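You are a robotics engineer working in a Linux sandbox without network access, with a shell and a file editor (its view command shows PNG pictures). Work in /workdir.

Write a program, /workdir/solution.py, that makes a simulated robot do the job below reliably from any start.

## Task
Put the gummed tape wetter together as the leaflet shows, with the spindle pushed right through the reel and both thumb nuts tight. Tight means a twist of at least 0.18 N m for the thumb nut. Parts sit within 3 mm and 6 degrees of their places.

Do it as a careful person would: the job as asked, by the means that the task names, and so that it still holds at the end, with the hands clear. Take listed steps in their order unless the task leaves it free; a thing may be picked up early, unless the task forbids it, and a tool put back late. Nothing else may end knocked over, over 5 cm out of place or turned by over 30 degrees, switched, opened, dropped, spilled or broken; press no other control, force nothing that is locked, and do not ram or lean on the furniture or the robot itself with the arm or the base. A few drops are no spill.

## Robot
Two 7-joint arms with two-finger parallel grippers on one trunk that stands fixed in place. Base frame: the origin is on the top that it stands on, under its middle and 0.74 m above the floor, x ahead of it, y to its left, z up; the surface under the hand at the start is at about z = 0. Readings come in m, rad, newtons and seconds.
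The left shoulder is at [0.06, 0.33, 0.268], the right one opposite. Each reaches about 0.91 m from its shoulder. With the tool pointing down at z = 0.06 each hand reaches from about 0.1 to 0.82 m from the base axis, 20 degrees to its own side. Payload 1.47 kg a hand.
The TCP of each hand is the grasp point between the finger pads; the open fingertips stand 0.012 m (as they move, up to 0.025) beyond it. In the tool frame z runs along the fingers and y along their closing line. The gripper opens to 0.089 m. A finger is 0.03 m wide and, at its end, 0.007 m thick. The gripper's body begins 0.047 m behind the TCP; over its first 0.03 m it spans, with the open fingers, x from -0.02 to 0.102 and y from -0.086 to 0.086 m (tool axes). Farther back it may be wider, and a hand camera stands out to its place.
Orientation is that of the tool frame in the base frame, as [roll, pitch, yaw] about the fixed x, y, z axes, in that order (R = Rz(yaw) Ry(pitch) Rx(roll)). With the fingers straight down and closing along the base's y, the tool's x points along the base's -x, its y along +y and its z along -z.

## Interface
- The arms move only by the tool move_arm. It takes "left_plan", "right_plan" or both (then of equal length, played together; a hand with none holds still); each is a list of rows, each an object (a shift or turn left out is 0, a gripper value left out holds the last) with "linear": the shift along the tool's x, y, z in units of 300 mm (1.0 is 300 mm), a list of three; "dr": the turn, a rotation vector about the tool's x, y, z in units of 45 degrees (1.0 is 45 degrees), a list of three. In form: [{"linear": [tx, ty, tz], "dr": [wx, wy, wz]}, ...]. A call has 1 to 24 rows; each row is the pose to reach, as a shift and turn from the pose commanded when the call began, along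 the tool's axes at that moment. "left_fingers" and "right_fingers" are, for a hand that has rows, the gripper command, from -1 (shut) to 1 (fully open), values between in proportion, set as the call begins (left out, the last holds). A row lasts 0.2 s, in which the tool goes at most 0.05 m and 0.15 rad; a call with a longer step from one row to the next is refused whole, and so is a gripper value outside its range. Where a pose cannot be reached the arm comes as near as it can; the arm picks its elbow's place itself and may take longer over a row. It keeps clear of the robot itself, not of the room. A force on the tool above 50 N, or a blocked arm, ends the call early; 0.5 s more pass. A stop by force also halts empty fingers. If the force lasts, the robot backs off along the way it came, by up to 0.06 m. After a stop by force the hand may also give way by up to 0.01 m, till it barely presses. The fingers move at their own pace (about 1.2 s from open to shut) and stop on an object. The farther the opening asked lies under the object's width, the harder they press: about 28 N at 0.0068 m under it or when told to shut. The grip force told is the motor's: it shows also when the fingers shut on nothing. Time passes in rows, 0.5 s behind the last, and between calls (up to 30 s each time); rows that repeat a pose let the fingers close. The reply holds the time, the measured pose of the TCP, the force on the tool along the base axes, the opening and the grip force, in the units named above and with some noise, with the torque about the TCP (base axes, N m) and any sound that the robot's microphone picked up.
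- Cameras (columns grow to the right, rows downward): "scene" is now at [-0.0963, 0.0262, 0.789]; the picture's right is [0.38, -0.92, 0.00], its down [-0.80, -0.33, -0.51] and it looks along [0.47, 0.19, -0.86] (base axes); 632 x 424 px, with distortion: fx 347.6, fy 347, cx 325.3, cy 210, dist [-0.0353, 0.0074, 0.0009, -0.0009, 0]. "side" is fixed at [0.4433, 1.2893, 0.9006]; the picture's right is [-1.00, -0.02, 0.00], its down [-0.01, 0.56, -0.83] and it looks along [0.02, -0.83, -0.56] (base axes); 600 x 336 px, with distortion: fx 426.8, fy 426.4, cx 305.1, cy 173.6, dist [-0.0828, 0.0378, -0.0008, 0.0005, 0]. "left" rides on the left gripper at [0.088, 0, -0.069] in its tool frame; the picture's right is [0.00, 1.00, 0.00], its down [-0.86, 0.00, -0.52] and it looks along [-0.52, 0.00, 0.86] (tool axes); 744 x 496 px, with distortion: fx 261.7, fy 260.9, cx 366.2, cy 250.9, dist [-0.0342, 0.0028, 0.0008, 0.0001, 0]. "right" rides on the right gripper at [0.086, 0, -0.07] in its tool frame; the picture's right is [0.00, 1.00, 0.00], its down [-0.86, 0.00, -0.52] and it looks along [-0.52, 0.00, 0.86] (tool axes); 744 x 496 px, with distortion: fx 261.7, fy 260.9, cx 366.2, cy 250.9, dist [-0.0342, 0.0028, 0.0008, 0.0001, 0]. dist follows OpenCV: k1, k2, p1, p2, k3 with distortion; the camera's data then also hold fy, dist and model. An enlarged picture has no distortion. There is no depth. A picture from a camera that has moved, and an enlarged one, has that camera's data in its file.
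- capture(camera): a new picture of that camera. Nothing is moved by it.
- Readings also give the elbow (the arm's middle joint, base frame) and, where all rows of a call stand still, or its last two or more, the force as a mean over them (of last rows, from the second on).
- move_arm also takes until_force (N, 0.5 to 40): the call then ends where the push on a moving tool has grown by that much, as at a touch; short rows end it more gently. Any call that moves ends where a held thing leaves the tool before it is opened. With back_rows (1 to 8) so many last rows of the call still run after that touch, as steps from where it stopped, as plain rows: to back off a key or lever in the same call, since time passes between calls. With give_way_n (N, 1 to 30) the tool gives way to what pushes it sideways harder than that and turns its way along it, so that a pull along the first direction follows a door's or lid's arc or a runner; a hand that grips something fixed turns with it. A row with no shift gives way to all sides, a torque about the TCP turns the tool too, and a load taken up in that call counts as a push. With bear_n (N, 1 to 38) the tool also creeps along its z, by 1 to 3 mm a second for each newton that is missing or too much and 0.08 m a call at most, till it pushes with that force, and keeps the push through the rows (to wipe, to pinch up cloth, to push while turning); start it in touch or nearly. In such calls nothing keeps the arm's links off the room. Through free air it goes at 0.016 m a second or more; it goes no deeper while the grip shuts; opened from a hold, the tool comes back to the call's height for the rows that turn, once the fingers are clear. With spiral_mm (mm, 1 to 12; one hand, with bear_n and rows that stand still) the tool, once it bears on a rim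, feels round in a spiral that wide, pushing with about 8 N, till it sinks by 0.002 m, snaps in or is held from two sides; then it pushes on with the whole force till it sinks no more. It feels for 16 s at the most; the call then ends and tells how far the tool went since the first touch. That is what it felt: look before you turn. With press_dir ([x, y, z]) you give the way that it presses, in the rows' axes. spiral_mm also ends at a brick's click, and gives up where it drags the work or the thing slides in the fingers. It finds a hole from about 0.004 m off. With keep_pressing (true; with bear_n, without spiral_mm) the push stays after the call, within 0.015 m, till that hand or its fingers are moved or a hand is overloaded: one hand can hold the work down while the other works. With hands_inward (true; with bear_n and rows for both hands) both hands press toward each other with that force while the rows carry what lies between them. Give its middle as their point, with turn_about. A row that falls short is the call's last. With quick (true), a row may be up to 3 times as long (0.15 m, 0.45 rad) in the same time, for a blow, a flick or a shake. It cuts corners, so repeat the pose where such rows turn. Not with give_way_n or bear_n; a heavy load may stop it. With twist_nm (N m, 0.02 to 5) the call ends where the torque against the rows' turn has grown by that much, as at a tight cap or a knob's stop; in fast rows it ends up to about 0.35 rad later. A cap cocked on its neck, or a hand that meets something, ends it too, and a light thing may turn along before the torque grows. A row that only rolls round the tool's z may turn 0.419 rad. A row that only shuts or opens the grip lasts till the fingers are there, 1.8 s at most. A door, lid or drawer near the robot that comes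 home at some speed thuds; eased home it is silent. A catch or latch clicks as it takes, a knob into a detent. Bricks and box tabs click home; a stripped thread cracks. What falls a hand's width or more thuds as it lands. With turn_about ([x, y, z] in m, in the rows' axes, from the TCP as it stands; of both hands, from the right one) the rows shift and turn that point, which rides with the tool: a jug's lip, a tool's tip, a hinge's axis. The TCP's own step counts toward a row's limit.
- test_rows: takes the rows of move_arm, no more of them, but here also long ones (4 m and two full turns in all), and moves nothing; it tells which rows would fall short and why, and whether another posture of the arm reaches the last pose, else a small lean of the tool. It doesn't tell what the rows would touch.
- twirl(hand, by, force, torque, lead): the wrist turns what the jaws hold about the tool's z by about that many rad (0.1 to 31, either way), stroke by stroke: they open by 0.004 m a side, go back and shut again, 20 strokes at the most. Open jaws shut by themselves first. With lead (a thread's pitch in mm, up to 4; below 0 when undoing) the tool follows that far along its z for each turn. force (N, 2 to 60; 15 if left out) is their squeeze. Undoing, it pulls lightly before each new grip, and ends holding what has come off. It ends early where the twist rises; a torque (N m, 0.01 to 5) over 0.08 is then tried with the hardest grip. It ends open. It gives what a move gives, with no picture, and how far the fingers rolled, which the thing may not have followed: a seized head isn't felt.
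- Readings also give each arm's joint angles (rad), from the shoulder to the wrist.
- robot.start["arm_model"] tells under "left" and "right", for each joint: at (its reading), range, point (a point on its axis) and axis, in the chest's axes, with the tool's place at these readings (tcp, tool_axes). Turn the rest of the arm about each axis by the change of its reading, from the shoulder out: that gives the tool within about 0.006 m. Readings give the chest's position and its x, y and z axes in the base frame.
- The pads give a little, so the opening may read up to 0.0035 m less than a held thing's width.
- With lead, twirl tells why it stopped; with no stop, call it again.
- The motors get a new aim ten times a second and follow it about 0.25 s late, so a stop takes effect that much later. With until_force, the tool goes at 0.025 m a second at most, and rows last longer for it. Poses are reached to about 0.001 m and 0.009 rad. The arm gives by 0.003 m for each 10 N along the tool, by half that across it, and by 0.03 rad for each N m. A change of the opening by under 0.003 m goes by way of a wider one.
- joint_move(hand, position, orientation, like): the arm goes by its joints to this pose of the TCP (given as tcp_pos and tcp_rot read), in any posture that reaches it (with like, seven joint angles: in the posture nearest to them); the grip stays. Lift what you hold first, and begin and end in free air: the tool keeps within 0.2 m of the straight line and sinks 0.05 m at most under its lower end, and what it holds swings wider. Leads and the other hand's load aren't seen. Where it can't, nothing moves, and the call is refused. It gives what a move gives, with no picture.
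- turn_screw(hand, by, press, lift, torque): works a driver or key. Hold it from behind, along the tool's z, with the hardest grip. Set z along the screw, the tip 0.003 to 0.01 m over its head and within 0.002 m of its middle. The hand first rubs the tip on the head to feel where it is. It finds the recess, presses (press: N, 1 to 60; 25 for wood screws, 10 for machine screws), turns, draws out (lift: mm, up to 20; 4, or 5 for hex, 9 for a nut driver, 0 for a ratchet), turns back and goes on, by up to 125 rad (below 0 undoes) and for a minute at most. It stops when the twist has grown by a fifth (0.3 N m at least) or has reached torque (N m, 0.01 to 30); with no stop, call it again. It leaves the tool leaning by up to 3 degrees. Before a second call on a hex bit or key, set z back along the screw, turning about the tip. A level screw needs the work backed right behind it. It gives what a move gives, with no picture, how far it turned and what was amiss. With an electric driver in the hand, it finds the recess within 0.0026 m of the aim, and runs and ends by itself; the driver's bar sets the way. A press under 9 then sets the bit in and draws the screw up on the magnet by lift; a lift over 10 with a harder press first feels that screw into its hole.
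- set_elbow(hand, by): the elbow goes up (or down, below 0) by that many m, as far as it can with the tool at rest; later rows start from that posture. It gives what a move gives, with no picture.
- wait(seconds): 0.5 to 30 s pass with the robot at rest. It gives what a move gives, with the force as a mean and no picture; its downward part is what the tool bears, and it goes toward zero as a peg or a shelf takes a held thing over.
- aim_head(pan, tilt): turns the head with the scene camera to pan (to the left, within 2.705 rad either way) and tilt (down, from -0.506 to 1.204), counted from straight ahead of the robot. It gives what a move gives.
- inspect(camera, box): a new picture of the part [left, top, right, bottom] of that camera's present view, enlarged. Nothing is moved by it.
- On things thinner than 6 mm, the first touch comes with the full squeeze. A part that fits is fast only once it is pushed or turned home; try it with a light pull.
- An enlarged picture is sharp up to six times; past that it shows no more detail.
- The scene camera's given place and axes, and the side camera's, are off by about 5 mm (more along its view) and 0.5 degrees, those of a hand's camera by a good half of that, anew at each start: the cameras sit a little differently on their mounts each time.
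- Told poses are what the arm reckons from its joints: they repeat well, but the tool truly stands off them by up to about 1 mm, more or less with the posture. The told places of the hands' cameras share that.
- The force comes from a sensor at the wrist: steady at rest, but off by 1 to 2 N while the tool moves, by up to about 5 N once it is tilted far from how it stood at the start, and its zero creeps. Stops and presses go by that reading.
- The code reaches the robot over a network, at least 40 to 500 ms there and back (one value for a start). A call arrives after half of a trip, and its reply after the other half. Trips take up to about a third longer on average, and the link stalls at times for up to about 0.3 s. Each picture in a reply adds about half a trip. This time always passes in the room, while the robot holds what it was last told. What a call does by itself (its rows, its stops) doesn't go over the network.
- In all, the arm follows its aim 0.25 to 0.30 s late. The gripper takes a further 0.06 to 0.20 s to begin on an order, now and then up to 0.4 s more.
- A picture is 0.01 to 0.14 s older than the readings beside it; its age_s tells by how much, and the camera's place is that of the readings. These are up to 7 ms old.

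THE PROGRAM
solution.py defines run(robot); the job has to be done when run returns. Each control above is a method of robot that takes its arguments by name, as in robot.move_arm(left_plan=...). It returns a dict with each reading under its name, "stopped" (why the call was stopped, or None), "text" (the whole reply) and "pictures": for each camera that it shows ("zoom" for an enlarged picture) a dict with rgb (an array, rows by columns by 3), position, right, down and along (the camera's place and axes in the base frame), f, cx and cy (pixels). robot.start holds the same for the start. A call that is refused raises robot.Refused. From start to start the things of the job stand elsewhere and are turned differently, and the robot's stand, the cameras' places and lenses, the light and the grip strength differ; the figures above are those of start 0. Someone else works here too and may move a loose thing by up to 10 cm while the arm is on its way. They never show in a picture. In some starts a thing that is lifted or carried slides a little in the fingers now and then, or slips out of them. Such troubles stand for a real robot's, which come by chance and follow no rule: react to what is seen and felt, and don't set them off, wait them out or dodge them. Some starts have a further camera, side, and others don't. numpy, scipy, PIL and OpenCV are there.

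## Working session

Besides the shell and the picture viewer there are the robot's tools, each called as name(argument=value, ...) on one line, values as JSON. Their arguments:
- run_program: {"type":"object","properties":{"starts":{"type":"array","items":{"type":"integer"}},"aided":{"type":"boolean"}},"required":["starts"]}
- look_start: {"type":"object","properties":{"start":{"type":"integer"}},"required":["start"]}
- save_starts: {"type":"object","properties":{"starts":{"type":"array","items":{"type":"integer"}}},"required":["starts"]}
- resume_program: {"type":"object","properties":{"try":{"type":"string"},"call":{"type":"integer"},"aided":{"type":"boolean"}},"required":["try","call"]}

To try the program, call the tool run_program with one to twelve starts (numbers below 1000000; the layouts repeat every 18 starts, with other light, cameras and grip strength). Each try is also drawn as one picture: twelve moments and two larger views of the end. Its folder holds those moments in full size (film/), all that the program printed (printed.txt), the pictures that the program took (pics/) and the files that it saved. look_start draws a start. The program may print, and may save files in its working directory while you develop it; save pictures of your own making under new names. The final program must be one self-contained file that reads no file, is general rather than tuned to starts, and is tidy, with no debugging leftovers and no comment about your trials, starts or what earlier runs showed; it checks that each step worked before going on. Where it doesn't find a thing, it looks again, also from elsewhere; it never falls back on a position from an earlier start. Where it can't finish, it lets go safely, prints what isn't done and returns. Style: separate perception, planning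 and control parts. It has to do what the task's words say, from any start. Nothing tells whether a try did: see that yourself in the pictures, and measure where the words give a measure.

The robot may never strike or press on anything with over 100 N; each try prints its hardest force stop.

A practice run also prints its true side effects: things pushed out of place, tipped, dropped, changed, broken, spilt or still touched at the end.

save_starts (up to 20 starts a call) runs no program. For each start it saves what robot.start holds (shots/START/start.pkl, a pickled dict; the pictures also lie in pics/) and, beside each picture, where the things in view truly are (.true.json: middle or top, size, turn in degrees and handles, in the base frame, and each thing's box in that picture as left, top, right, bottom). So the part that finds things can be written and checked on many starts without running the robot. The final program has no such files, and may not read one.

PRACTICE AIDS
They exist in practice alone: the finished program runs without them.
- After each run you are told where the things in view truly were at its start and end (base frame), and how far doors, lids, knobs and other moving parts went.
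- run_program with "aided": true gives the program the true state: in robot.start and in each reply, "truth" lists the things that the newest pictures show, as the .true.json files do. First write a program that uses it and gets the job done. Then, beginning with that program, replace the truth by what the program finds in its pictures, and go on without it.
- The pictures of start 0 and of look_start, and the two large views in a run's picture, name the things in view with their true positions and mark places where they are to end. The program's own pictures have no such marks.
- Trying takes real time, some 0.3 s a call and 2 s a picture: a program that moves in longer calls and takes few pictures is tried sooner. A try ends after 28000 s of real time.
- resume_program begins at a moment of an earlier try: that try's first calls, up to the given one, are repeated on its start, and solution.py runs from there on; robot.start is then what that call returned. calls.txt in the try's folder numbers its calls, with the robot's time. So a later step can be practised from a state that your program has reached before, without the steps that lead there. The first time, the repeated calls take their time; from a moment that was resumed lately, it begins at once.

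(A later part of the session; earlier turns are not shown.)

run_program(starts=[54,56,58,59,61,62,63,64,65,67,70,78])

```text
start 54: the program ran to its end; ended at 901 s after 511 calls; force stops 0; side effects: none; picture: runs/026_start54/film.png
truly, at the start (base frame, m): tape wetter frame middle [0.51, 0.117, 0.048], turned -131.0 degrees; gummed tape reel middle [0.72, 0.432, 0.068], turned -161.0 degrees; reel spindle middle [0.684, 0.348, 0.016], turned 25.0 degrees; water trough middle [0.48, 0.301, 0.011], turned -4.0 degrees; wetting roller middle [0.375, -0.138, 0.02], turned 148.0 degrees; guide roller middle [0.174, -0.048, 0.031], turned -144.0 degrees; pressure roller middle [0.235, 0.05, 0.012], turned 72.0 degrees; guide roller middle [0.081, -0.115, 0.031], turned -144.0 degrees; tear bar middle [0.325, 0.235, 0.005], turned 72.0 degrees; thumb nut middle [0.249, 0.314, 0.008], turned -43.0 degrees; thumb nut middle [0.18, 0.188, 0.008], turned -148.0 degrees; leaflet middle [0.627, -0.017, 0.133], turned -135.0 degrees; roller rack middle [0.157, -0.061, 0.018], turned -144.0 degrees
truly, at the end (base frame, m): tape wetter frame middle [0.51, 0.117, 0.048], turned -131.0 degrees; gummed tape reel middle [0.583, 0.199, 0.074], turned -131.0 degrees; reel spindle middle [0.568, 0.212, 0.074], turned -131.0 degrees; water trough middle [0.485, 0.086, 0.023], turned -131.0 degrees; wetting roller middle [0.484, 0.087, 0.042], turned -130.0 degrees; guide roller middle [0.517, 0.127, 0.06], turned -131.0 degrees; pressure roller middle [0.484, 0.087, 0.074], turned 49.0 degrees; guide roller middle [0.451, 0.047, 0.06], turned -131.0 degrees; tear bar middle [0.414, 0.006, 0.054], turned 49.0 degrees; thumb nut middle [0.438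, -0.015, 0.066], turned -117.0 degrees; thumb nut middle [0.391, 0.026, 0.066], turned 171.0 degrees; leaflet middle [0.627, -0.017, 0.133], turned -135.0 degrees
[84] Setback: the spindle has slipped out of the fingers.
[273] Setback: the tear bar has slipped out of the fingers.
[295] Setback: the tear bar has slipped out of the fingers.
The tape wetter is together, and both thumb nuts are tight.
calls 511 cpu 147

start 56: the program ran to its end; ended at 786 s after 462 calls; force stops 0; side effects: none; picture: runs/026_start56/film.png
truly, at the start (base frame, m): tape wetter frame middle [0.387, 0.043, 0.048], turned -134.0 degrees; gummed tape reel middle [0.629, 0.45, 0.068], turned -154.0 degrees; reel spindle middle [0.703, 0.336, 0.013], turned -56.0 degrees; water trough middle [0.329, 0.244, 0.011], turned -19.0 degrees; wetting roller middle [0.192, 0.256, 0.02], turned -59.0 degrees; guide roller middle [0.154, -0.011, 0.031], turned -128.0 degrees; pressure roller middle [0.035, -0.168, 0.012], turned -37.0 degrees; guide roller middle [0.083, -0.101, 0.031], turned -128.0 degrees; tear bar middle [0.193, -0.136, 0.005], turned -106.0 degrees; thumb nut middle [0.232, 0.129, 0.008], turned 7.0 degrees; thumb nut middle [0.285, 0.105, 0.008], turned 30.0 degrees; leaflet middle [0.572, -0.005, 0.133], turned -135.0 degrees; roller rack middle [0.141, -0.028, 0.018], turned -128.0 degrees; reel holder middle [0.606, 0.439, 0.02], turned -154.0 degrees
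truly, at the end (base frame, m): tape wetter frame middle [0.387, 0.043, 0.048], turned -134.0 degrees; gummed tape reel middle [0.465, 0.12, 0.074], turned 46.0 degrees; reel spindle middle [0.45, 0.134, 0.074], turned -134.0 degrees; water trough middle [0.358, 0.014, 0.023], turned -135.0 degrees; wetting roller middle [0.358, 0.014, 0.042], turned -134.0 degrees; guide roller middle [0.394, 0.052, 0.06], turned -134.0 degrees; pressure roller middle [0.359, 0.015, 0.074], turned 46.0 degrees; guide roller middle [0.323, -0.023, 0.06], turned -134.0 degrees; tear bar middle [0.285, -0.063, 0.054], turned -134.0 degrees; thumb nut middle [0.262, -0.041, 0.066], turned -35.0 degrees; thumb nut middle [0.306, -0.084, 0.066], turned 175.0 degrees; leaflet middle [0.572, -0.005, 0.133], turned -135.0 degrees; reel holder middle [0.606, 0.439, 0.02], turned -154.0 degrees; roller rack middle [0.141, -0.028, 0.018], turned -128.0 degrees; taped trimmings bundle middle [0.255, -0.396, 0.016], turned -135.0 degrees
[123] Setback (felt in): trough 0.7
The tape wetter is together, and both thumb nuts are tight.
calls 462 cpu 167

start 58: the program ran to its end; ended at 920 s after 515 calls; force stops 0; side effects: none; picture: runs/026_start58/film.png
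truly, at the start (base frame, m): tape wetter frame middle [0.392, -0.126, 0.048], turned -40.0 degrees; gummed tape reel middle [0.147, 0.108, 0.068], turned -28.0 degrees; reel spindle middle [0.14, -0.012, 0.013], turned -135.0 degrees; water trough middle [0.249, -0.161, 0.011], turned 86.0 degrees; wetting roller middle [0.653, -0.332, 0.02], turned 86.0 degrees; guide roller middle [0.566, -0.446, 0.031], turned -85.0 degrees; pressure roller middle [0.345, -0.413, 0.012], turned 163.0 degrees; guide roller middle [0.576, -0.561, 0.031], turned -85.0 degrees; tear bar middle [0.122, -0.112, 0.005], turned -8.0 degrees; thumb nut middle [0.233, -0.361, 0.008], turned -18.0 degrees; thumb nut middle [0.328, -0.457, 0.008], turned -173.0 degrees; roller rack middle [0.568, -0.468, 0.018], turned -85.0 degrees; leaflet middle [0.632, -0.071, 0.133], turned -46.0 degrees; reel holder middle [0.17, 0.096, 0.02], turned -28.0 degrees
truly, at the end (base frame, m): tape wetter frame middle [0.392, -0.125, 0.048], turned -40.0 degrees; gummed tape reel middle [0.309, -0.053, 0.074], turned -40.0 degrees; reel spindle middle [0.296, -0.068, 0.075], turned -40.0 degrees; water trough middle [0.423, -0.151, 0.023], turned 140.0 degrees; wetting roller middle [0.423, -0.151, 0.042], turned 140.0 degrees; guide roller middle [0.383, -0.117, 0.06], turned -40.0 degrees; pressure roller middle [0.423, -0.151, 0.074], turned 140.0 degrees; guide roller middle [0.462, -0.185, 0.06], turned -40.0 degrees; tear bar middle [0.505, -0.22, 0.054], turned -40.0 degrees; thumb nut middle [0.524, -0.196, 0.066], turned -172.0 degrees; thumb nut middle [0.485, -0.244, 0.066], turned 92.0 degrees; leaflet middle [0.632, -0.071, 0.133], turned -46.0 degrees
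[112] Setback: the trough has slipped out of the fingers.
The tape wetter is together, and both thumb nuts are tight.
calls 515 cpu 143

start 59: the program ran to its end; ended at 896 s after 442 calls; force stops 0; side effects: none; picture: runs/026_start59/film.png
truly, at the start (base frame, m): tape wetter frame middle [0.457, -0.15, 0.048], turned -38.0 degrees; gummed tape reel middle [0.135, 0.068, 0.068], turned -53.0 degrees; reel spindle middle [0.255, 0.008, 0.017], turned 126.0 degrees; water trough middle [0.357, -0.339, 0.011], turned -161.0 degrees; wetting roller middle [0.753, -0.294, 0.02], turned -70.0 degrees; guide roller middle [0.62, -0.412, 0.031], turned -37.0 degrees; pressure roller middle [0.769, -0.528, 0.012], turned -65.0 degrees; guide roller middle [0.711, -0.482, 0.031], turned -37.0 degrees; tear bar middle [0.232, -0.306, 0.005], turned 177.0 degrees; thumb nut middle [0.428, -0.305, 0.008], turned 173.0 degrees; thumb nut middle [0.374, -0.416, 0.008], turned -173.0 degrees; leaflet middle [0.605, 0.012, 0.133], turned -49.0 degrees; reel holder middle [0.151, 0.047, 0.02], turned -53.0 degrees; roller rack middle [0.637, -0.425, 0.018], turned -37.0 degrees
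truly, at the end (base frame, m): tape wetter frame middle [0.457, -0.15, 0.048], turned -38.0 degrees; gummed tape reel middle [0.372, -0.081, 0.074], turned -38.0 degrees; reel spindle middle [0.359, -0.096, 0.075], turned -38.0 degrees; water trough middle [0.488, -0.174, 0.023], turned 142.0 degrees; wetting roller middle [0.489, -0.174, 0.042], turned -38.0 degrees; guide roller middle [0.53, -0.206, 0.06], turned -38.0 degrees; pressure roller middle [0.49, -0.174, 0.074], turned -38.0 degrees; guide roller middle [0.448, -0.142, 0.06], turned -38.0 degrees; tear bar middle [0.574, -0.239, 0.054], turned -37.0 degrees; thumb nut middle [0.555, -0.264, 0.066], turned 133.0 degrees; thumb nut middle [0.593, -0.215, 0.066], turned -29.0 degrees; leaflet middle [0.605, 0.012, 0.133], turned -49.0 degrees; roller rack middle [0.637, -0.425, 0.018], turned -37.0 degrees
[188] Setback: the guide roller cannot be taken where it seems to be.
[255] Setback (felt in): tear bar -2.1
The tape wetter is together, and both thumb nuts are tight.
calls 442 cpu 157

start 61: the program ran to its end; ended at 784 s after 460 calls; force stops 0; side effects: none; picture: runs/026_start61/film.png
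truly, at the start (base frame, m): tape wetter frame middle [0.4, 0.202, 0.048], turned -135.0 degrees; gummed tape reel middle [0.58, 0.559, 0.068], turned -110.0 degrees; reel spindle middle [0.419, 0.62, 0.013], turned -50.0 degrees; water trough middle [0.346, 0.324, 0.011], turned 43.0 degrees; wetting roller middle [0.429, 0.082, 0.02], turned 87.0 degrees; guide roller middle [0.149, -0.023, 0.031], turned -146.0 degrees; pressure roller middle [0.14, 0.201, 0.012], turned 91.0 degrees; guide roller middle [0.054, -0.088, 0.031], turned -146.0 degrees; tear bar middle [0.182, 0.274, 0.005], turned 16.0 degrees; thumb nut middle [0.246, 0.223, 0.008], turned 172.0 degrees; thumb nut middle [0.224, 0.083, 0.008], turned -27.0 degrees; leaflet middle [0.611, 0.03, 0.133], turned -136.0 degrees; reel holder middle [0.571, 0.534, 0.02], turned -110.0 degrees
truly, at the end (base frame, m): tape wetter frame middle [0.4, 0.201, 0.048], turned -135.0 degrees; gummed tape reel middle [0.479, 0.278, 0.074], turned 45.0 degrees; reel spindle middle [0.465, 0.292, 0.074], turned 45.0 degrees; water trough middle [0.371, 0.172, 0.023], turned -135.0 degrees; wetting roller middle [0.37, 0.174, 0.042], turned 45.0 degrees; guide roller middle [0.408, 0.211, 0.06], turned -135.0 degrees; pressure roller middle [0.372, 0.173, 0.074], turned 45.0 degrees; guide roller middle [0.334, 0.136, 0.06], turned -135.0 degrees; tear bar middle [0.296, 0.098, 0.054], turned -135.0 degrees; thumb nut middle [0.274, 0.119, 0.066], turned 157.0 degrees; thumb nut middle [0.318, 0.076, 0.066], turned -132.0 degrees; leaflet middle [0.611, 0.03, 0.133], turned -136.0 degrees; roller rack middle [0.131, -0.035, 0.018], turned -146.0 degrees
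[112] Setback (felt in): trough 0.1
[153] Setback: the pressure roller has slipped out of the fingers.
[239] Setback: the tear bar cannot be taken where it seems to be.
The tape wetter is together, and both thumb nuts are tight.
calls 460 cpu 126

start 62: the program ran to its end; ended at 537 s after 258 calls; force stops 0; side effects: none; picture: runs/026_start62/film.png
truly, at the start (base frame, m): tape wetter frame middle [0.304, -0.275, 0.048], turned 37.0 degrees; gummed tape reel middle [0.194, 0.089, 0.068], turned -45.0 degrees; reel spindle middle [0.367, 0.083, 0.013], turned 175.0 degrees; water trough middle [0.183, -0.155, 0.011], turned -135.0 degrees; wetting roller middle [0.773, -0.423, 0.02], turned -106.0 degrees; guide roller middle [0.572, -0.481, 0.031], turned -25.0 degrees; pressure roller middle [0.308, -0.452, 0.012], turned -151.0 degrees; guide roller middle [0.676, -0.53, 0.031], turned -25.0 degrees; tear bar middle [0.538, -0.233, 0.005], turned 94.0 degrees; thumb nut middle [0.382, -0.399, 0.008], turned -70.0 degrees; thumb nut middle [0.485, -0.38, 0.008], turned -148.0 degrees; reel holder middle [0.212, 0.071, 0.02], turned -45.0 degrees; roller rack middle [0.591, -0.49, 0.018], turned -25.0 degrees
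truly, at the end (base frame, m): tape wetter frame middle [0.304, -0.275, 0.048], turned 37.0 degrees; gummed tape reel middle [0.276, -0.106, 0.06], turned 39.0 degrees; reel spindle middle [0.367, 0.083, 0.013], turned 175.0 degrees; water trough middle [0.183, -0.155, 0.011], turned -135.0 degrees; wetting roller middle [0.773, -0.423, 0.02], turned -106.0 degrees; guide roller middle [0.572, -0.481, 0.031], turned -25.0 degrees; pressure roller middle [0.308, -0.452, 0.012], turned -151.0 degrees; guide roller middle [0.676, -0.53, 0.031], turned -25.0 degrees; tear bar middle [0.538, -0.233, 0.005], turned 94.0 degrees; thumb nut middle [0.382, -0.399, 0.008], turned -70.0 degrees; thumb nut middle [0.485, -0.38, 0.008], turned -148.0 degrees; reel holder middle [0.212, 0.071, 0.02], turned -45.0 degrees
[68] Setback (felt in): reel 4.3
[69] Setback: the reel is caught 4 mm before its seat.
[83] Setback (felt in): reel 4.4
[84] Setback: the reel is caught 4 mm before its seat.
[89] Setback: the reel has to be found again.
[114] Setback (felt in): reel 7.1
[115] Setback: the reel is caught 7 mm before its seat.
[137] Setback (felt in): reel 6.7
[138] Setback: the reel is caught 7 mm before its seat.
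[142] Setback: the reel has to be found again.
[166] Setback (felt in): reel 7.1
[167] Setback: the reel is caught 7 mm before its seat.
[178] Setback (felt in): reel 6.1
[179] Setback: the reel is caught 6 mm before its seat.
[196] Setback: the reel has to be found again.
[251] Setback (felt in): reel 5.3
[252] Setback: the reel is caught 5 mm before its seat.
Not done: reel, spindle, trough, wetting roller, pressure roller, guide roller, guide roller, tear bar, thumb nut, thumb nut.
calls 258 cpu 111

start 63: the program ran to its end; ended at 843 s after 474 calls; force stops 0; side effects: none; picture: runs/026_start63/film.png
truly, at the start (base frame, m): tape wetter frame middle [0.364, 0.123, 0.048], turned 43.0 degrees; gummed tape reel middle [0.714, 0.355, 0.068], turned -142.0 degrees; reel spindle middle [0.512, 0.359, 0.013], turned 63.0 degrees; water trough middle [0.534, 0.111, 0.011], turned -90.0 degrees; wetting roller middle [0.342, -0.103, 0.02], turned -119.0 degrees; guide roller middle [0.161, -0.122, 0.031], turned -157.0 degrees; pressure roller middle [0.222, 0.083, 0.012], turned 159.0 degrees; guide roller middle [0.055, -0.167, 0.031], turned -157.0 degrees; tear bar middle [0.186, 0.289, 0.005], turned -173.0 degrees; thumb nut middle [0.213, 0.197, 0.008], turned -26.0 degrees; thumb nut middle [0.148, 0.116, 0.008], turned -16.0 degrees; leaflet middle [0.602, -0.059, 0.133], turned -135.0 degrees
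truly, at the end (base frame, m): tape wetter frame middle [0.364, 0.123, 0.048], turned 43.0 degrees; gummed tape reel middle [0.283, 0.049, 0.074], turned 43.0 degrees; reel spindle middle [0.296, 0.035, 0.074], turned 43.0 degrees; water trough middle [0.394, 0.15, 0.023], turned 43.0 degrees; wetting roller middle [0.394, 0.15, 0.042], turned -137.0 degrees; guide roller middle [0.356, 0.114, 0.06], turned -137.0 degrees; pressure roller middle [0.394, 0.151, 0.074], turned -137.0 degrees; guide roller middle [0.431, 0.186, 0.06], turned 43.0 degrees; tear bar middle [0.472, 0.225, 0.054], turned -137.0 degrees; thumb nut middle [0.493, 0.201, 0.066], turned 109.0 degrees; thumb nut middle [0.45, 0.246, 0.066], turned -3.0 degrees; leaflet middle [0.602, -0.059, 0.133], turned -135.0 degrees; reel holder middle [0.693, 0.339, 0.02], turned -142.0 degrees
[80] Setback: the spindle is not where it was.
[134] Setback (felt in): trough 1.3
The tape wetter is together, and both thumb nuts are tight.
calls 474 cpu 152

start 64: the program ran to its end; ended at 794 s after 464 calls; force stops 0; side effects: none; picture: runs/026_start64/film.png
truly, at the start (base frame, m): tape wetter frame middle [0.43, 0.147, 0.048], turned -132.0 degrees; gummed tape reel middle [0.573, 0.484, 0.068], turned -100.0 degrees; reel spindle middle [0.673, 0.328, 0.013], turned 76.0 degrees; water trough middle [0.334, 0.383, 0.011], turned 99.0 degrees; wetting roller middle [0.263, -0.074, 0.02], turned 112.0 degrees; guide roller middle [0.171, -0.013, 0.031], turned -135.0 degrees; pressure roller middle [0.139, 0.136, 0.012], turned 35.0 degrees; guide roller middle [0.09, -0.094, 0.031], turned -135.0 degrees; tear bar middle [0.19, 0.197, 0.005], turned 139.0 degrees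; thumb nut middle [0.254, 0.14, 0.008], turned -161.0 degrees; thumb nut middle [0.093, 0.059, 0.008], turned 53.0 degrees; leaflet middle [0.605, 0.028, 0.133], turned -134.0 degrees; reel holder middle [0.568, 0.459, 0.02], turned -100.0 degrees
truly, at the end (base frame, m): tape wetter frame middle [0.43, 0.147, 0.048], turned -132.0 degrees; gummed tape reel middle [0.505, 0.227, 0.074], turned 48.0 degrees; reel spindle middle [0.49, 0.24, 0.074], turned -132.0 degrees; water trough middle [0.403, 0.117, 0.023], turned 48.0 degrees; wetting roller middle [0.403, 0.118, 0.042], turned -132.0 degrees; guide roller middle [0.438, 0.156, 0.06], turned -132.0 degrees; pressure roller middle [0.403, 0.116, 0.074], turned -132.0 degrees; guide roller middle [0.368, 0.079, 0.06], turned -132.0 degrees; tear bar middle [0.332, 0.038, 0.054], turned 48.0 degrees; thumb nut middle [0.308, 0.059, 0.066], turned -143.0 degrees; thumb nut middle [0.354, 0.017, 0.066], turned 89.0 degrees; leaflet middle [0.605, 0.028, 0.133], turned -134.0 degrees; taped trimmings bundle middle [0.255, -0.396, 0.016], turned -135.0 degrees; reel holder middle [0.568, 0.459, 0.02], turned -100.0 degrees
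[366] Setback: the thumb nut is not where it was.
The tape wetter is together, and both thumb nuts are tight.
calls 464 cpu 129

start 65: the program ran to its end; ended at 708 s after 442 calls; force stops 0; side effects: none; picture: runs/026_start65/film.png
truly, at the start (base frame, m): tape wetter frame middle [0.389, -0.196, 0.048], turned -42.0 degrees; gummed tape reel middle [0.191, 0.103, 0.068], turned -48.0 degrees; reel spindle middle [0.161, -0.147, 0.013], turned 122.0 degrees; water trough middle [0.46, -0.068, 0.011], turned 33.0 degrees; wetting roller middle [0.753, -0.563, 0.02], turned 104.0 degrees; guide roller middle [0.595, -0.427, 0.031], turned -56.0 degrees; pressure roller middle [0.752, -0.38, 0.012], turned -135.0 degrees; guide roller middle [0.66, -0.522, 0.031], turned -56.0 degrees; tear bar middle [0.262, -0.253, 0.005], turned -54.0 degrees; thumb nut middle [0.273, -0.332, 0.008], turned -80.0 degrees; thumb nut middle [0.429, -0.464, 0.008], turned 108.0 degrees; leaflet middle [0.611, 0.018, 0.133], turned -46.0 degrees; reel holder middle [0.208, 0.083, 0.02], turned -48.0 degrees; roller rack middle [0.608, -0.445, 0.018], turned -56.0 degrees
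truly, at the end (base frame, m): tape wetter frame middle [0.389, -0.196, 0.048], turned -42.0 degrees; gummed tape reel middle [0.308, -0.122, 0.074], turned -42.0 degrees; reel spindle middle [0.295, -0.137, 0.074], turned -42.0 degrees; water trough middle [0.418, -0.223, 0.023], turned 138.0 degrees; wetting roller middle [0.419, -0.223, 0.042], turned 138.0 degrees; guide roller middle [0.38, -0.188, 0.06], turned -42.0 degrees; pressure roller middle [0.419, -0.222, 0.074], turned 138.0 degrees; guide roller middle [0.458, -0.258, 0.06], turned -42.0 degrees; tear bar middle [0.499, -0.293, 0.054], turned 138.0 degrees; thumb nut middle [0.52, -0.271, 0.066], turned -180.0 degrees; thumb nut middle [0.478, -0.317, 0.066], turned 35.0 degrees; roller rack middle [0.608, -0.445, 0.018], turned -56.0 degrees; leaflet middle [0.611, 0.018, 0.133], turned -46.0 degrees
[120] Setback (felt in): trough 0.8
[154] Setback: the pressure roller is not where it was.
The tape wetter is together, and both thumb nuts are tight.
calls 442 cpu 121

start 67: the program ran to its end; ended at 958 s after 458 calls; force stops 0; side effects: none; picture: runs/026_start67/film.png
truly, at the start (base frame, m): tape wetter frame middle [0.443, 0.183, 0.048], turned -135.0 degrees; gummed tape reel middle [0.735, 0.396, 0.068], turned -105.0 degrees; reel spindle middle [0.664, 0.241, 0.013], turned -149.0 degrees; water trough middle [0.535, 0.435, 0.011], turned 10.0 degrees; wetting roller middle [0.156, 0.266, 0.02], turned 131.0 degrees; guide roller middle [0.201, 0.001, 0.031], turned -131.0 degrees; pressure roller middle [0.325, -0.066, 0.012], turned 160.0 degrees; guide roller middle [0.126, -0.085, 0.031], turned -131.0 degrees; tear bar middle [0.343, 0.264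, 0.005], turned 26.0 degrees; thumb nut middle [0.237, 0.166, 0.008], turned -146.0 degrees; thumb nut middle [0.115, 0.117, 0.008], turned 39.0 degrees; leaflet middle [0.628, -0.034, 0.133], turned -135.0 degrees; roller rack middle [0.187, -0.015, 0.018], turned -131.0 degrees
truly, at the end (base frame, m): tape wetter frame middle [0.442, 0.183, 0.048], turned -135.0 degrees; gummed tape reel middle [0.522, 0.259, 0.074], turned -135.0 degrees; reel spindle middle [0.508, 0.273, 0.074], turned -135.0 degrees; water trough middle [0.414, 0.155, 0.023], turned -135.0 degrees; wetting roller middle [0.414, 0.155, 0.042], turned -135.0 degrees; guide roller middle [0.451, 0.192, 0.06], turned -135.0 degrees; pressure roller middle [0.413, 0.155, 0.074], turned -135.0 degrees; guide roller middle [0.378, 0.118, 0.06], turned -135.0 degrees; tear bar middle [0.338, 0.079, 0.054], turned -135.0 degrees; thumb nut middle [0.316, 0.101, 0.066], turned 19.0 degrees; thumb nut middle [0.36, 0.057, 0.066], turned -70.0 degrees; leaflet middle [0.628, -0.034, 0.133], turned -135.0 degrees; taped trimmings bundle middle [0.29, -0.431, 0.016], turned -135.0 degrees; roller rack middle [0.187, -0.016, 0.018], turned -131.0 degrees
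The tape wetter is together, and both thumb nuts are tight.
calls 458 cpu 132

start 70: the program ran to its end; ended at 921 s after 576 calls; force stops 0; side effects: none; picture: runs/026_start70/film.png
truly, at the start (base frame, m): tape wetter frame middle [0.408, 0.142, 0.048], turned -136.0 degrees; gummed tape reel middle [0.731, 0.324, 0.068], turned -109.0 degrees; reel spindle middle [0.617, 0.357, 0.013], turned 136.0 degrees; water trough middle [0.377, 0.334, 0.011], turned 128.0 degrees; wetting roller middle [0.172, -0.255, 0.02], turned 7.0 degrees; guide roller middle [0.351, -0.085, 0.031], turned -133.0 degrees; pressure roller middle [0.218, 0.13, 0.012], turned -15.0 degrees; guide roller middle [0.272, -0.169, 0.031], turned -133.0 degrees; tear bar middle [0.283, 0.191, 0.005], turned -116.0 degrees; thumb nut middle [0.182, 0.294, 0.008], turned 6.0 degrees; thumb nut middle [0.162, 0.046, 0.008], turned -174.0 degrees; roller rack middle [0.336, -0.1, 0.018], turned -133.0 degrees; leaflet middle [0.593, -0.07, 0.133], turned -135.0 degrees
truly, at the end (base frame, m): tape wetter frame middle [0.408, 0.142, 0.048], turned -136.0 degrees; gummed tape reel middle [0.488, 0.217, 0.074], turned 44.0 degrees; reel spindle middle [0.474, 0.231, 0.074], turned -149.0 degrees; water trough middle [0.379, 0.114, 0.023], turned 44.0 degrees; wetting roller middle [0.378, 0.115, 0.042], turned 44.0 degrees; guide roller middle [0.341, 0.079, 0.06], turned -136.0 degrees; pressure roller middle [0.378, 0.114, 0.074], turned -136.0 degrees; guide roller middle [0.416, 0.151, 0.06], turned -136.0 degrees; tear bar middle [0.301, 0.04, 0.054], turned -136.0 degrees; thumb nut middle [0.323, 0.018, 0.066], turned 117.0 degrees; thumb nut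 middle [0.28, 0.062, 0.066], turned 149.0 degrees; leaflet middle [0.593, -0.07, 0.133], turned -135.0 degrees; roller rack middle [0.335, -0.102, 0.018], turned -133.0 degrees; reel holder middle [0.723, 0.3, 0.02], turned -109.0 degrees
[233] Setback: the tear bar is not where it was.
The tape wetter is together, and both thumb nuts are tight.
calls 576 cpu 129

start 78: the program ran to its end; ended at 1082 s after 543 calls; force stops 0; side effects: none; picture: runs/026_start78/film.png
truly, at the start (base frame, m): tape wetter frame middle [0.346, -0.218, 0.048], turned -37.0 degrees; gummed tape reel middle [0.147, 0.146, 0.068], turned -22.0 degrees; reel spindle middle [0.124, -0.015, 0.013], turned -105.0 degrees; water trough middle [0.157, -0.211, 0.011], turned -2.0 degrees; wetting roller middle [0.244, -0.43, 0.024], turned -77.0 degrees; guide roller middle [0.579, -0.395, 0.031], turned -45.0 degrees; pressure roller middle [0.735, -0.457, 0.012], turned 55.0 degrees; guide roller middle [0.66, -0.476, 0.031], turned -45.0 degrees; tear bar middle [0.204, -0.428, 0.005], turned 41.0 degrees; thumb nut middle [0.351, -0.486, 0.008], turned 153.0 degrees; thumb nut middle [0.48, -0.432, 0.008], turned -122.0 degrees; leaflet middle [0.521, -0.082, 0.133], turned -38.0 degrees; reel holder middle [0.171, 0.137, 0.02], turned -22.0 degrees; roller rack middle [0.594, -0.41, 0.018], turned -45.0 degrees
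truly, at the end (base frame, m): tape wetter frame middle [0.346, -0.218, 0.048], turned -37.0 degrees; gummed tape reel middle [0.259, -0.15, 0.074], turned -37.0 degrees; reel spindle middle [0.247, -0.166, 0.074], turned -37.0 degrees; water trough middle [0.378, -0.242, 0.023], turned 143.0 degrees; wetting roller middle [0.378, -0.242, 0.042], turned -37.0 degrees; guide roller middle [0.42, -0.274, 0.06], turned -37.0 degrees; pressure roller middle [0.378, -0.242, 0.074], turned -37.0 degrees; guide roller middle [0.336, -0.211, 0.06], turned -37.0 degrees; tear bar middle [0.463, -0.307, 0.054], turned -37.0 degrees; thumb nut middle [0.445, -0.331, 0.066], turned 148.0 degrees; thumb nut middle [0.482, -0.282, 0.066], turned -160.0 degrees; leaflet middle [0.521, -0.082, 0.133], turned -38.0 degrees; roller rack middle [0.595, -0.411, 0.018], turned -45.0 degrees; reel holder middle [0.171, 0.137, 0.02], turned -22.0 degrees
[114] Setback: the spindle has slipped out of the fingers.
[292] Setback: the guide roller is not where it was.
[333] Setback: the tear bar has slipped out of the fingers.
The tape wetter is together, and both thumb nuts are tight.
calls 543 cpu 333
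```

```bash
cd /workdir; sed -n '/^== reel/,$p' runs/026_start62/log.txt | head -42 | cut -c1-260; grep -h "short" runs/026*/log.txt | grep -v "stopped\|joint_move\|move_arm" | awk '{printf "%s ", $2} END {print ""}'
```

```text
== reel left 15.4 
  [48] t=109.1 joint_move right n=0 p=[0.2861, -0.5962, 0.2531] w=0.0889 F=[0.1, 0.0, 0.1] 
  [49] t=111.0 move_arm left n=1 p=[0.5543, 0.1494, 0.4022] w=0.0308 F=[0.3, 0.0, -0.1] 
  [50] t=114.9 joint_move left n=0 p=[0.1924, 0.0878, 0.2049] w=0.0308 F=[0.6, 0.4, -0.2] 
  [51] fit3 reel sup 0.95 len 0.267 at [0.193 0.09  0.057] d [-1.1 -0.5  0.2] [-0.7 -0.   0.2]
  [52] t=116.3 move_arm left n=3 p=[0.1925, 0.0901, 0.1502] w=0.0308 F=[0.7, -0.3, 0.2] 
  [53] t=117.1 move_arm left n=1 p=[0.1926, 0.0894, 0.1502] w=0.0308 F=[0.5, -0.2, 0.0] 
  [54] fit4 reel sup 0.95 len 0.256 at [0.193 0.09  0.057] d [0.1 0.  0.2] [-0.  -0.  -0.2]
  [55] t=119.7 move_arm left n=9 p=[0.1927, 0.0894, 0.1152] w=0.0308 F=[0.5, 0.2, -0.4] 
  [56] t=120.9 move_arm left n=1 p=[0.1927, 0.0895, 0.1153] w=0.0161 F=[0.3, -0.1, -0.1] 
  [57] t=123.0 move_arm left n=7 p=[0.1932, 0.0903, 0.2071] w=0.0161 F=[0.3, 0.2, -1.8] 
  [58] t=126.6 joint_move left n=0 p=[0.2213, -0.3388, 0.2381] w=0.0161 F=[0.0, -0.1, -1.6] 
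  [60] fit5 reel sup 0.94 len 0.172 at [ 0.216 -0.342  0.18 ] d [-0.4  0.3 -0.1] [-0.4 -0.  -0.1]
  [60] fit6 frame sup 0.85 len 1.218 at [ 0.303 -0.275 -0.012] d [-1.2  1.2 -1.5] [ 0.1 -0.   0.1]
  [61] t=128.2 move_arm left n=2 p=[0.2207, -0.3388, 0.2091] w=0.0161 F=[0.4, 0.0, -1.3] 
  [63] fit7 reel sup 0.97 len 0.208 at [ 0.215 -0.343  0.151] d [-0.5  0.1 -0. ] [-0.2 -0.   0.1]
  [63] fit8 frame sup 0.84 len 1.395 at [ 0.303 -0.275 -0.012] d [ 0.1 -0.1  0.3] [ 0.  -0.1 -0. ]
  [64] t=129.5 move_arm left n=1 p=[0.2208, -0.3388, 0.2089] w=0.0161 F=[0.3, 0.0, -1.6] 
  [65] t=130.3 move_arm left n=1 p=[0.2224, -0.3389, 0.2087] w=0.0161 F=[0.3, 0.0, -1.6] 
  [66] t=131.1 move_arm left n=1 p=[0.2206, -0.3388, 0.2079] w=0.0161 F=[0.2, 0.1, -1.9] 
  [67] t=136.8 move_arm left n=24 p=[0.221, -0.3391, 0.1221] w=0.0161 F=[0.3, 0.2, 0.1] ["stopped in row 24 (left hand): the force on the tool changed by as much as was asked; the commanded pose now lies on the row's line, as far along as the tool got"]
   short 4.3 True
  [68] t=154.0 move_arm left n=3 p=[0.2259, -0.3367, 0.1221] w=0.0161 F=[-1.1, 4.4, 5.0] ['the left tool went since the first touch: [0.0049, 0.0026, -0.0002]']
Setback (felt in): reel 4.3
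  [69] t=157.6 move_arm left n=15 p=[0.2267, -0.337, 0.2349] w=0.0161 F=[0.7, -0.2, -1.8] 
Setback: the reel is caught 4 mm before its seat.
  [70] t=162.5 joint_move left n=0 p=[0.2191, -0.3386, 0.237] w=0.0161 F=[0.0, 0.0, -1.5] 
  [72] fit9 reel sup 0.95 len 0.172 at [ 0.214 -0.343  0.179] d [ 0.9 -0.6  0.3] [ 0.4 -0.   0.3]
  [72] fit10 frame sup 0.93 len 1.512 at [ 0.303 -0.275 -0.011] d [-0.2 -0.3  0.2] [ 0.1 -0.  -0.1]
  [73] t=164.0 move_arm left n=2 p=[0.2205, -0.3387, 0.2085] w=0.0161 F=[0.0, -0.2, -1.5] 
  [74] t=164.8 move_arm left n=1 p=[0.2204, -0.3388, 0.2089] w=0.0161 F=[0.3, 0.0, -1.6] 
  [75] t=165.6 move_arm left n=1 p=[0.2199, -0.3403, 0.2086] w=0.0161 F=[0.0, 0.1, -1.8] 
  [77] fit11 reel sup 0.97 len 0.172 at [ 0.215 -0.344  0.151] d [ 0.  -0.1 -0.3] [ 0.1 -0.  -0. ]
  [77] fit12 frame sup 0.91 len 1.377 at [ 0.303 -0.275 -0.011] d [-0.   0.3 -0.1] [ 0.  -0.   0.1]
  [78] t=166.8 move_arm left n=1 p=[0.2202, -0.3385, 0.2086] w=0.0161 F=[0.5, -0.1, -1.9] 
  [79] t=167.6 move_arm left n=1 p=[0.221, -0.3397, 0.2095] w=0.0161 F=[0.3, -0.1, -2.1] 
  [80] t=168.4 move_arm left n=1 p=[0.2191, -0.339, 0.2084] w=0.0161 F=[0.3, 0.2, -1.7] 
  [81] t=173.8 move_arm left n=24 p=[0.2194, -0.339, 0.1224] w=0.0161 F=[0.4, 0.0, 1.5] 
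  [82] t=175.3 move_arm left n=5 p=[0.2194, -0.3389, 0.1224] w=0.0161 F=[0.3, -0.2, 0.7] ["stopped in row 4 (left hand): the force on the tool changed by as much as was asked; the commanded pose now lies on the row's line, as far along as the tool got"]
   short 4.4 True
  [83] t=192.5 move_arm left n=3 p=[0.2216, -0.3349, 0.1224] w=0.0161 F=[1.9, 0.5, 4.3] ['the left tool went since the first touch: [0.002, 0.004, 0.0001]']
Setback (felt in): reel 4.4
0.9 0.8 0.6 1.2 0.8 1.1 1.5 -0.4 5.9 5.7 -0.2 0.3 7.1 1.2 0.5 1.3 1.7 -0.1 6.0 5.4 1.4 1.8 0.6 1.4 0.6 1.5 1.2 -0.6 4.9 5.0 0.4 1.2 0.7 0.7 0.8 1.0 0.9 12.5 5.5 5.7 0.3 1.2 6.2 1.1 0.7 1.1 1.2 -0.4 5.6 5.4 4.3 4.4 7.1 6.8 7.1 5.8 5.3 2.8 0.4 7.2 1.9 0.4 1.5 1.5 -1.2 5.9 5.2 1.6 0.9 0.7 1.1 0.9 1.4 1.7 -0.8 5.9 5.5 1.9 0.8 6.8 1.0 0.9 1.5 1.7 -0.8 5.8 5.3 0.4 1.1 1.0 1.0 0.8 1.2 1.7 -0.8 4.7 5.4 1.0 1.0 1.3 1.1 1.1 1.6 1.2 -0.7 5.1 6.4 0.9 1.0 0.2 1.0 0.5 1.1 1.4 -0.9 5.9 5.8 
```

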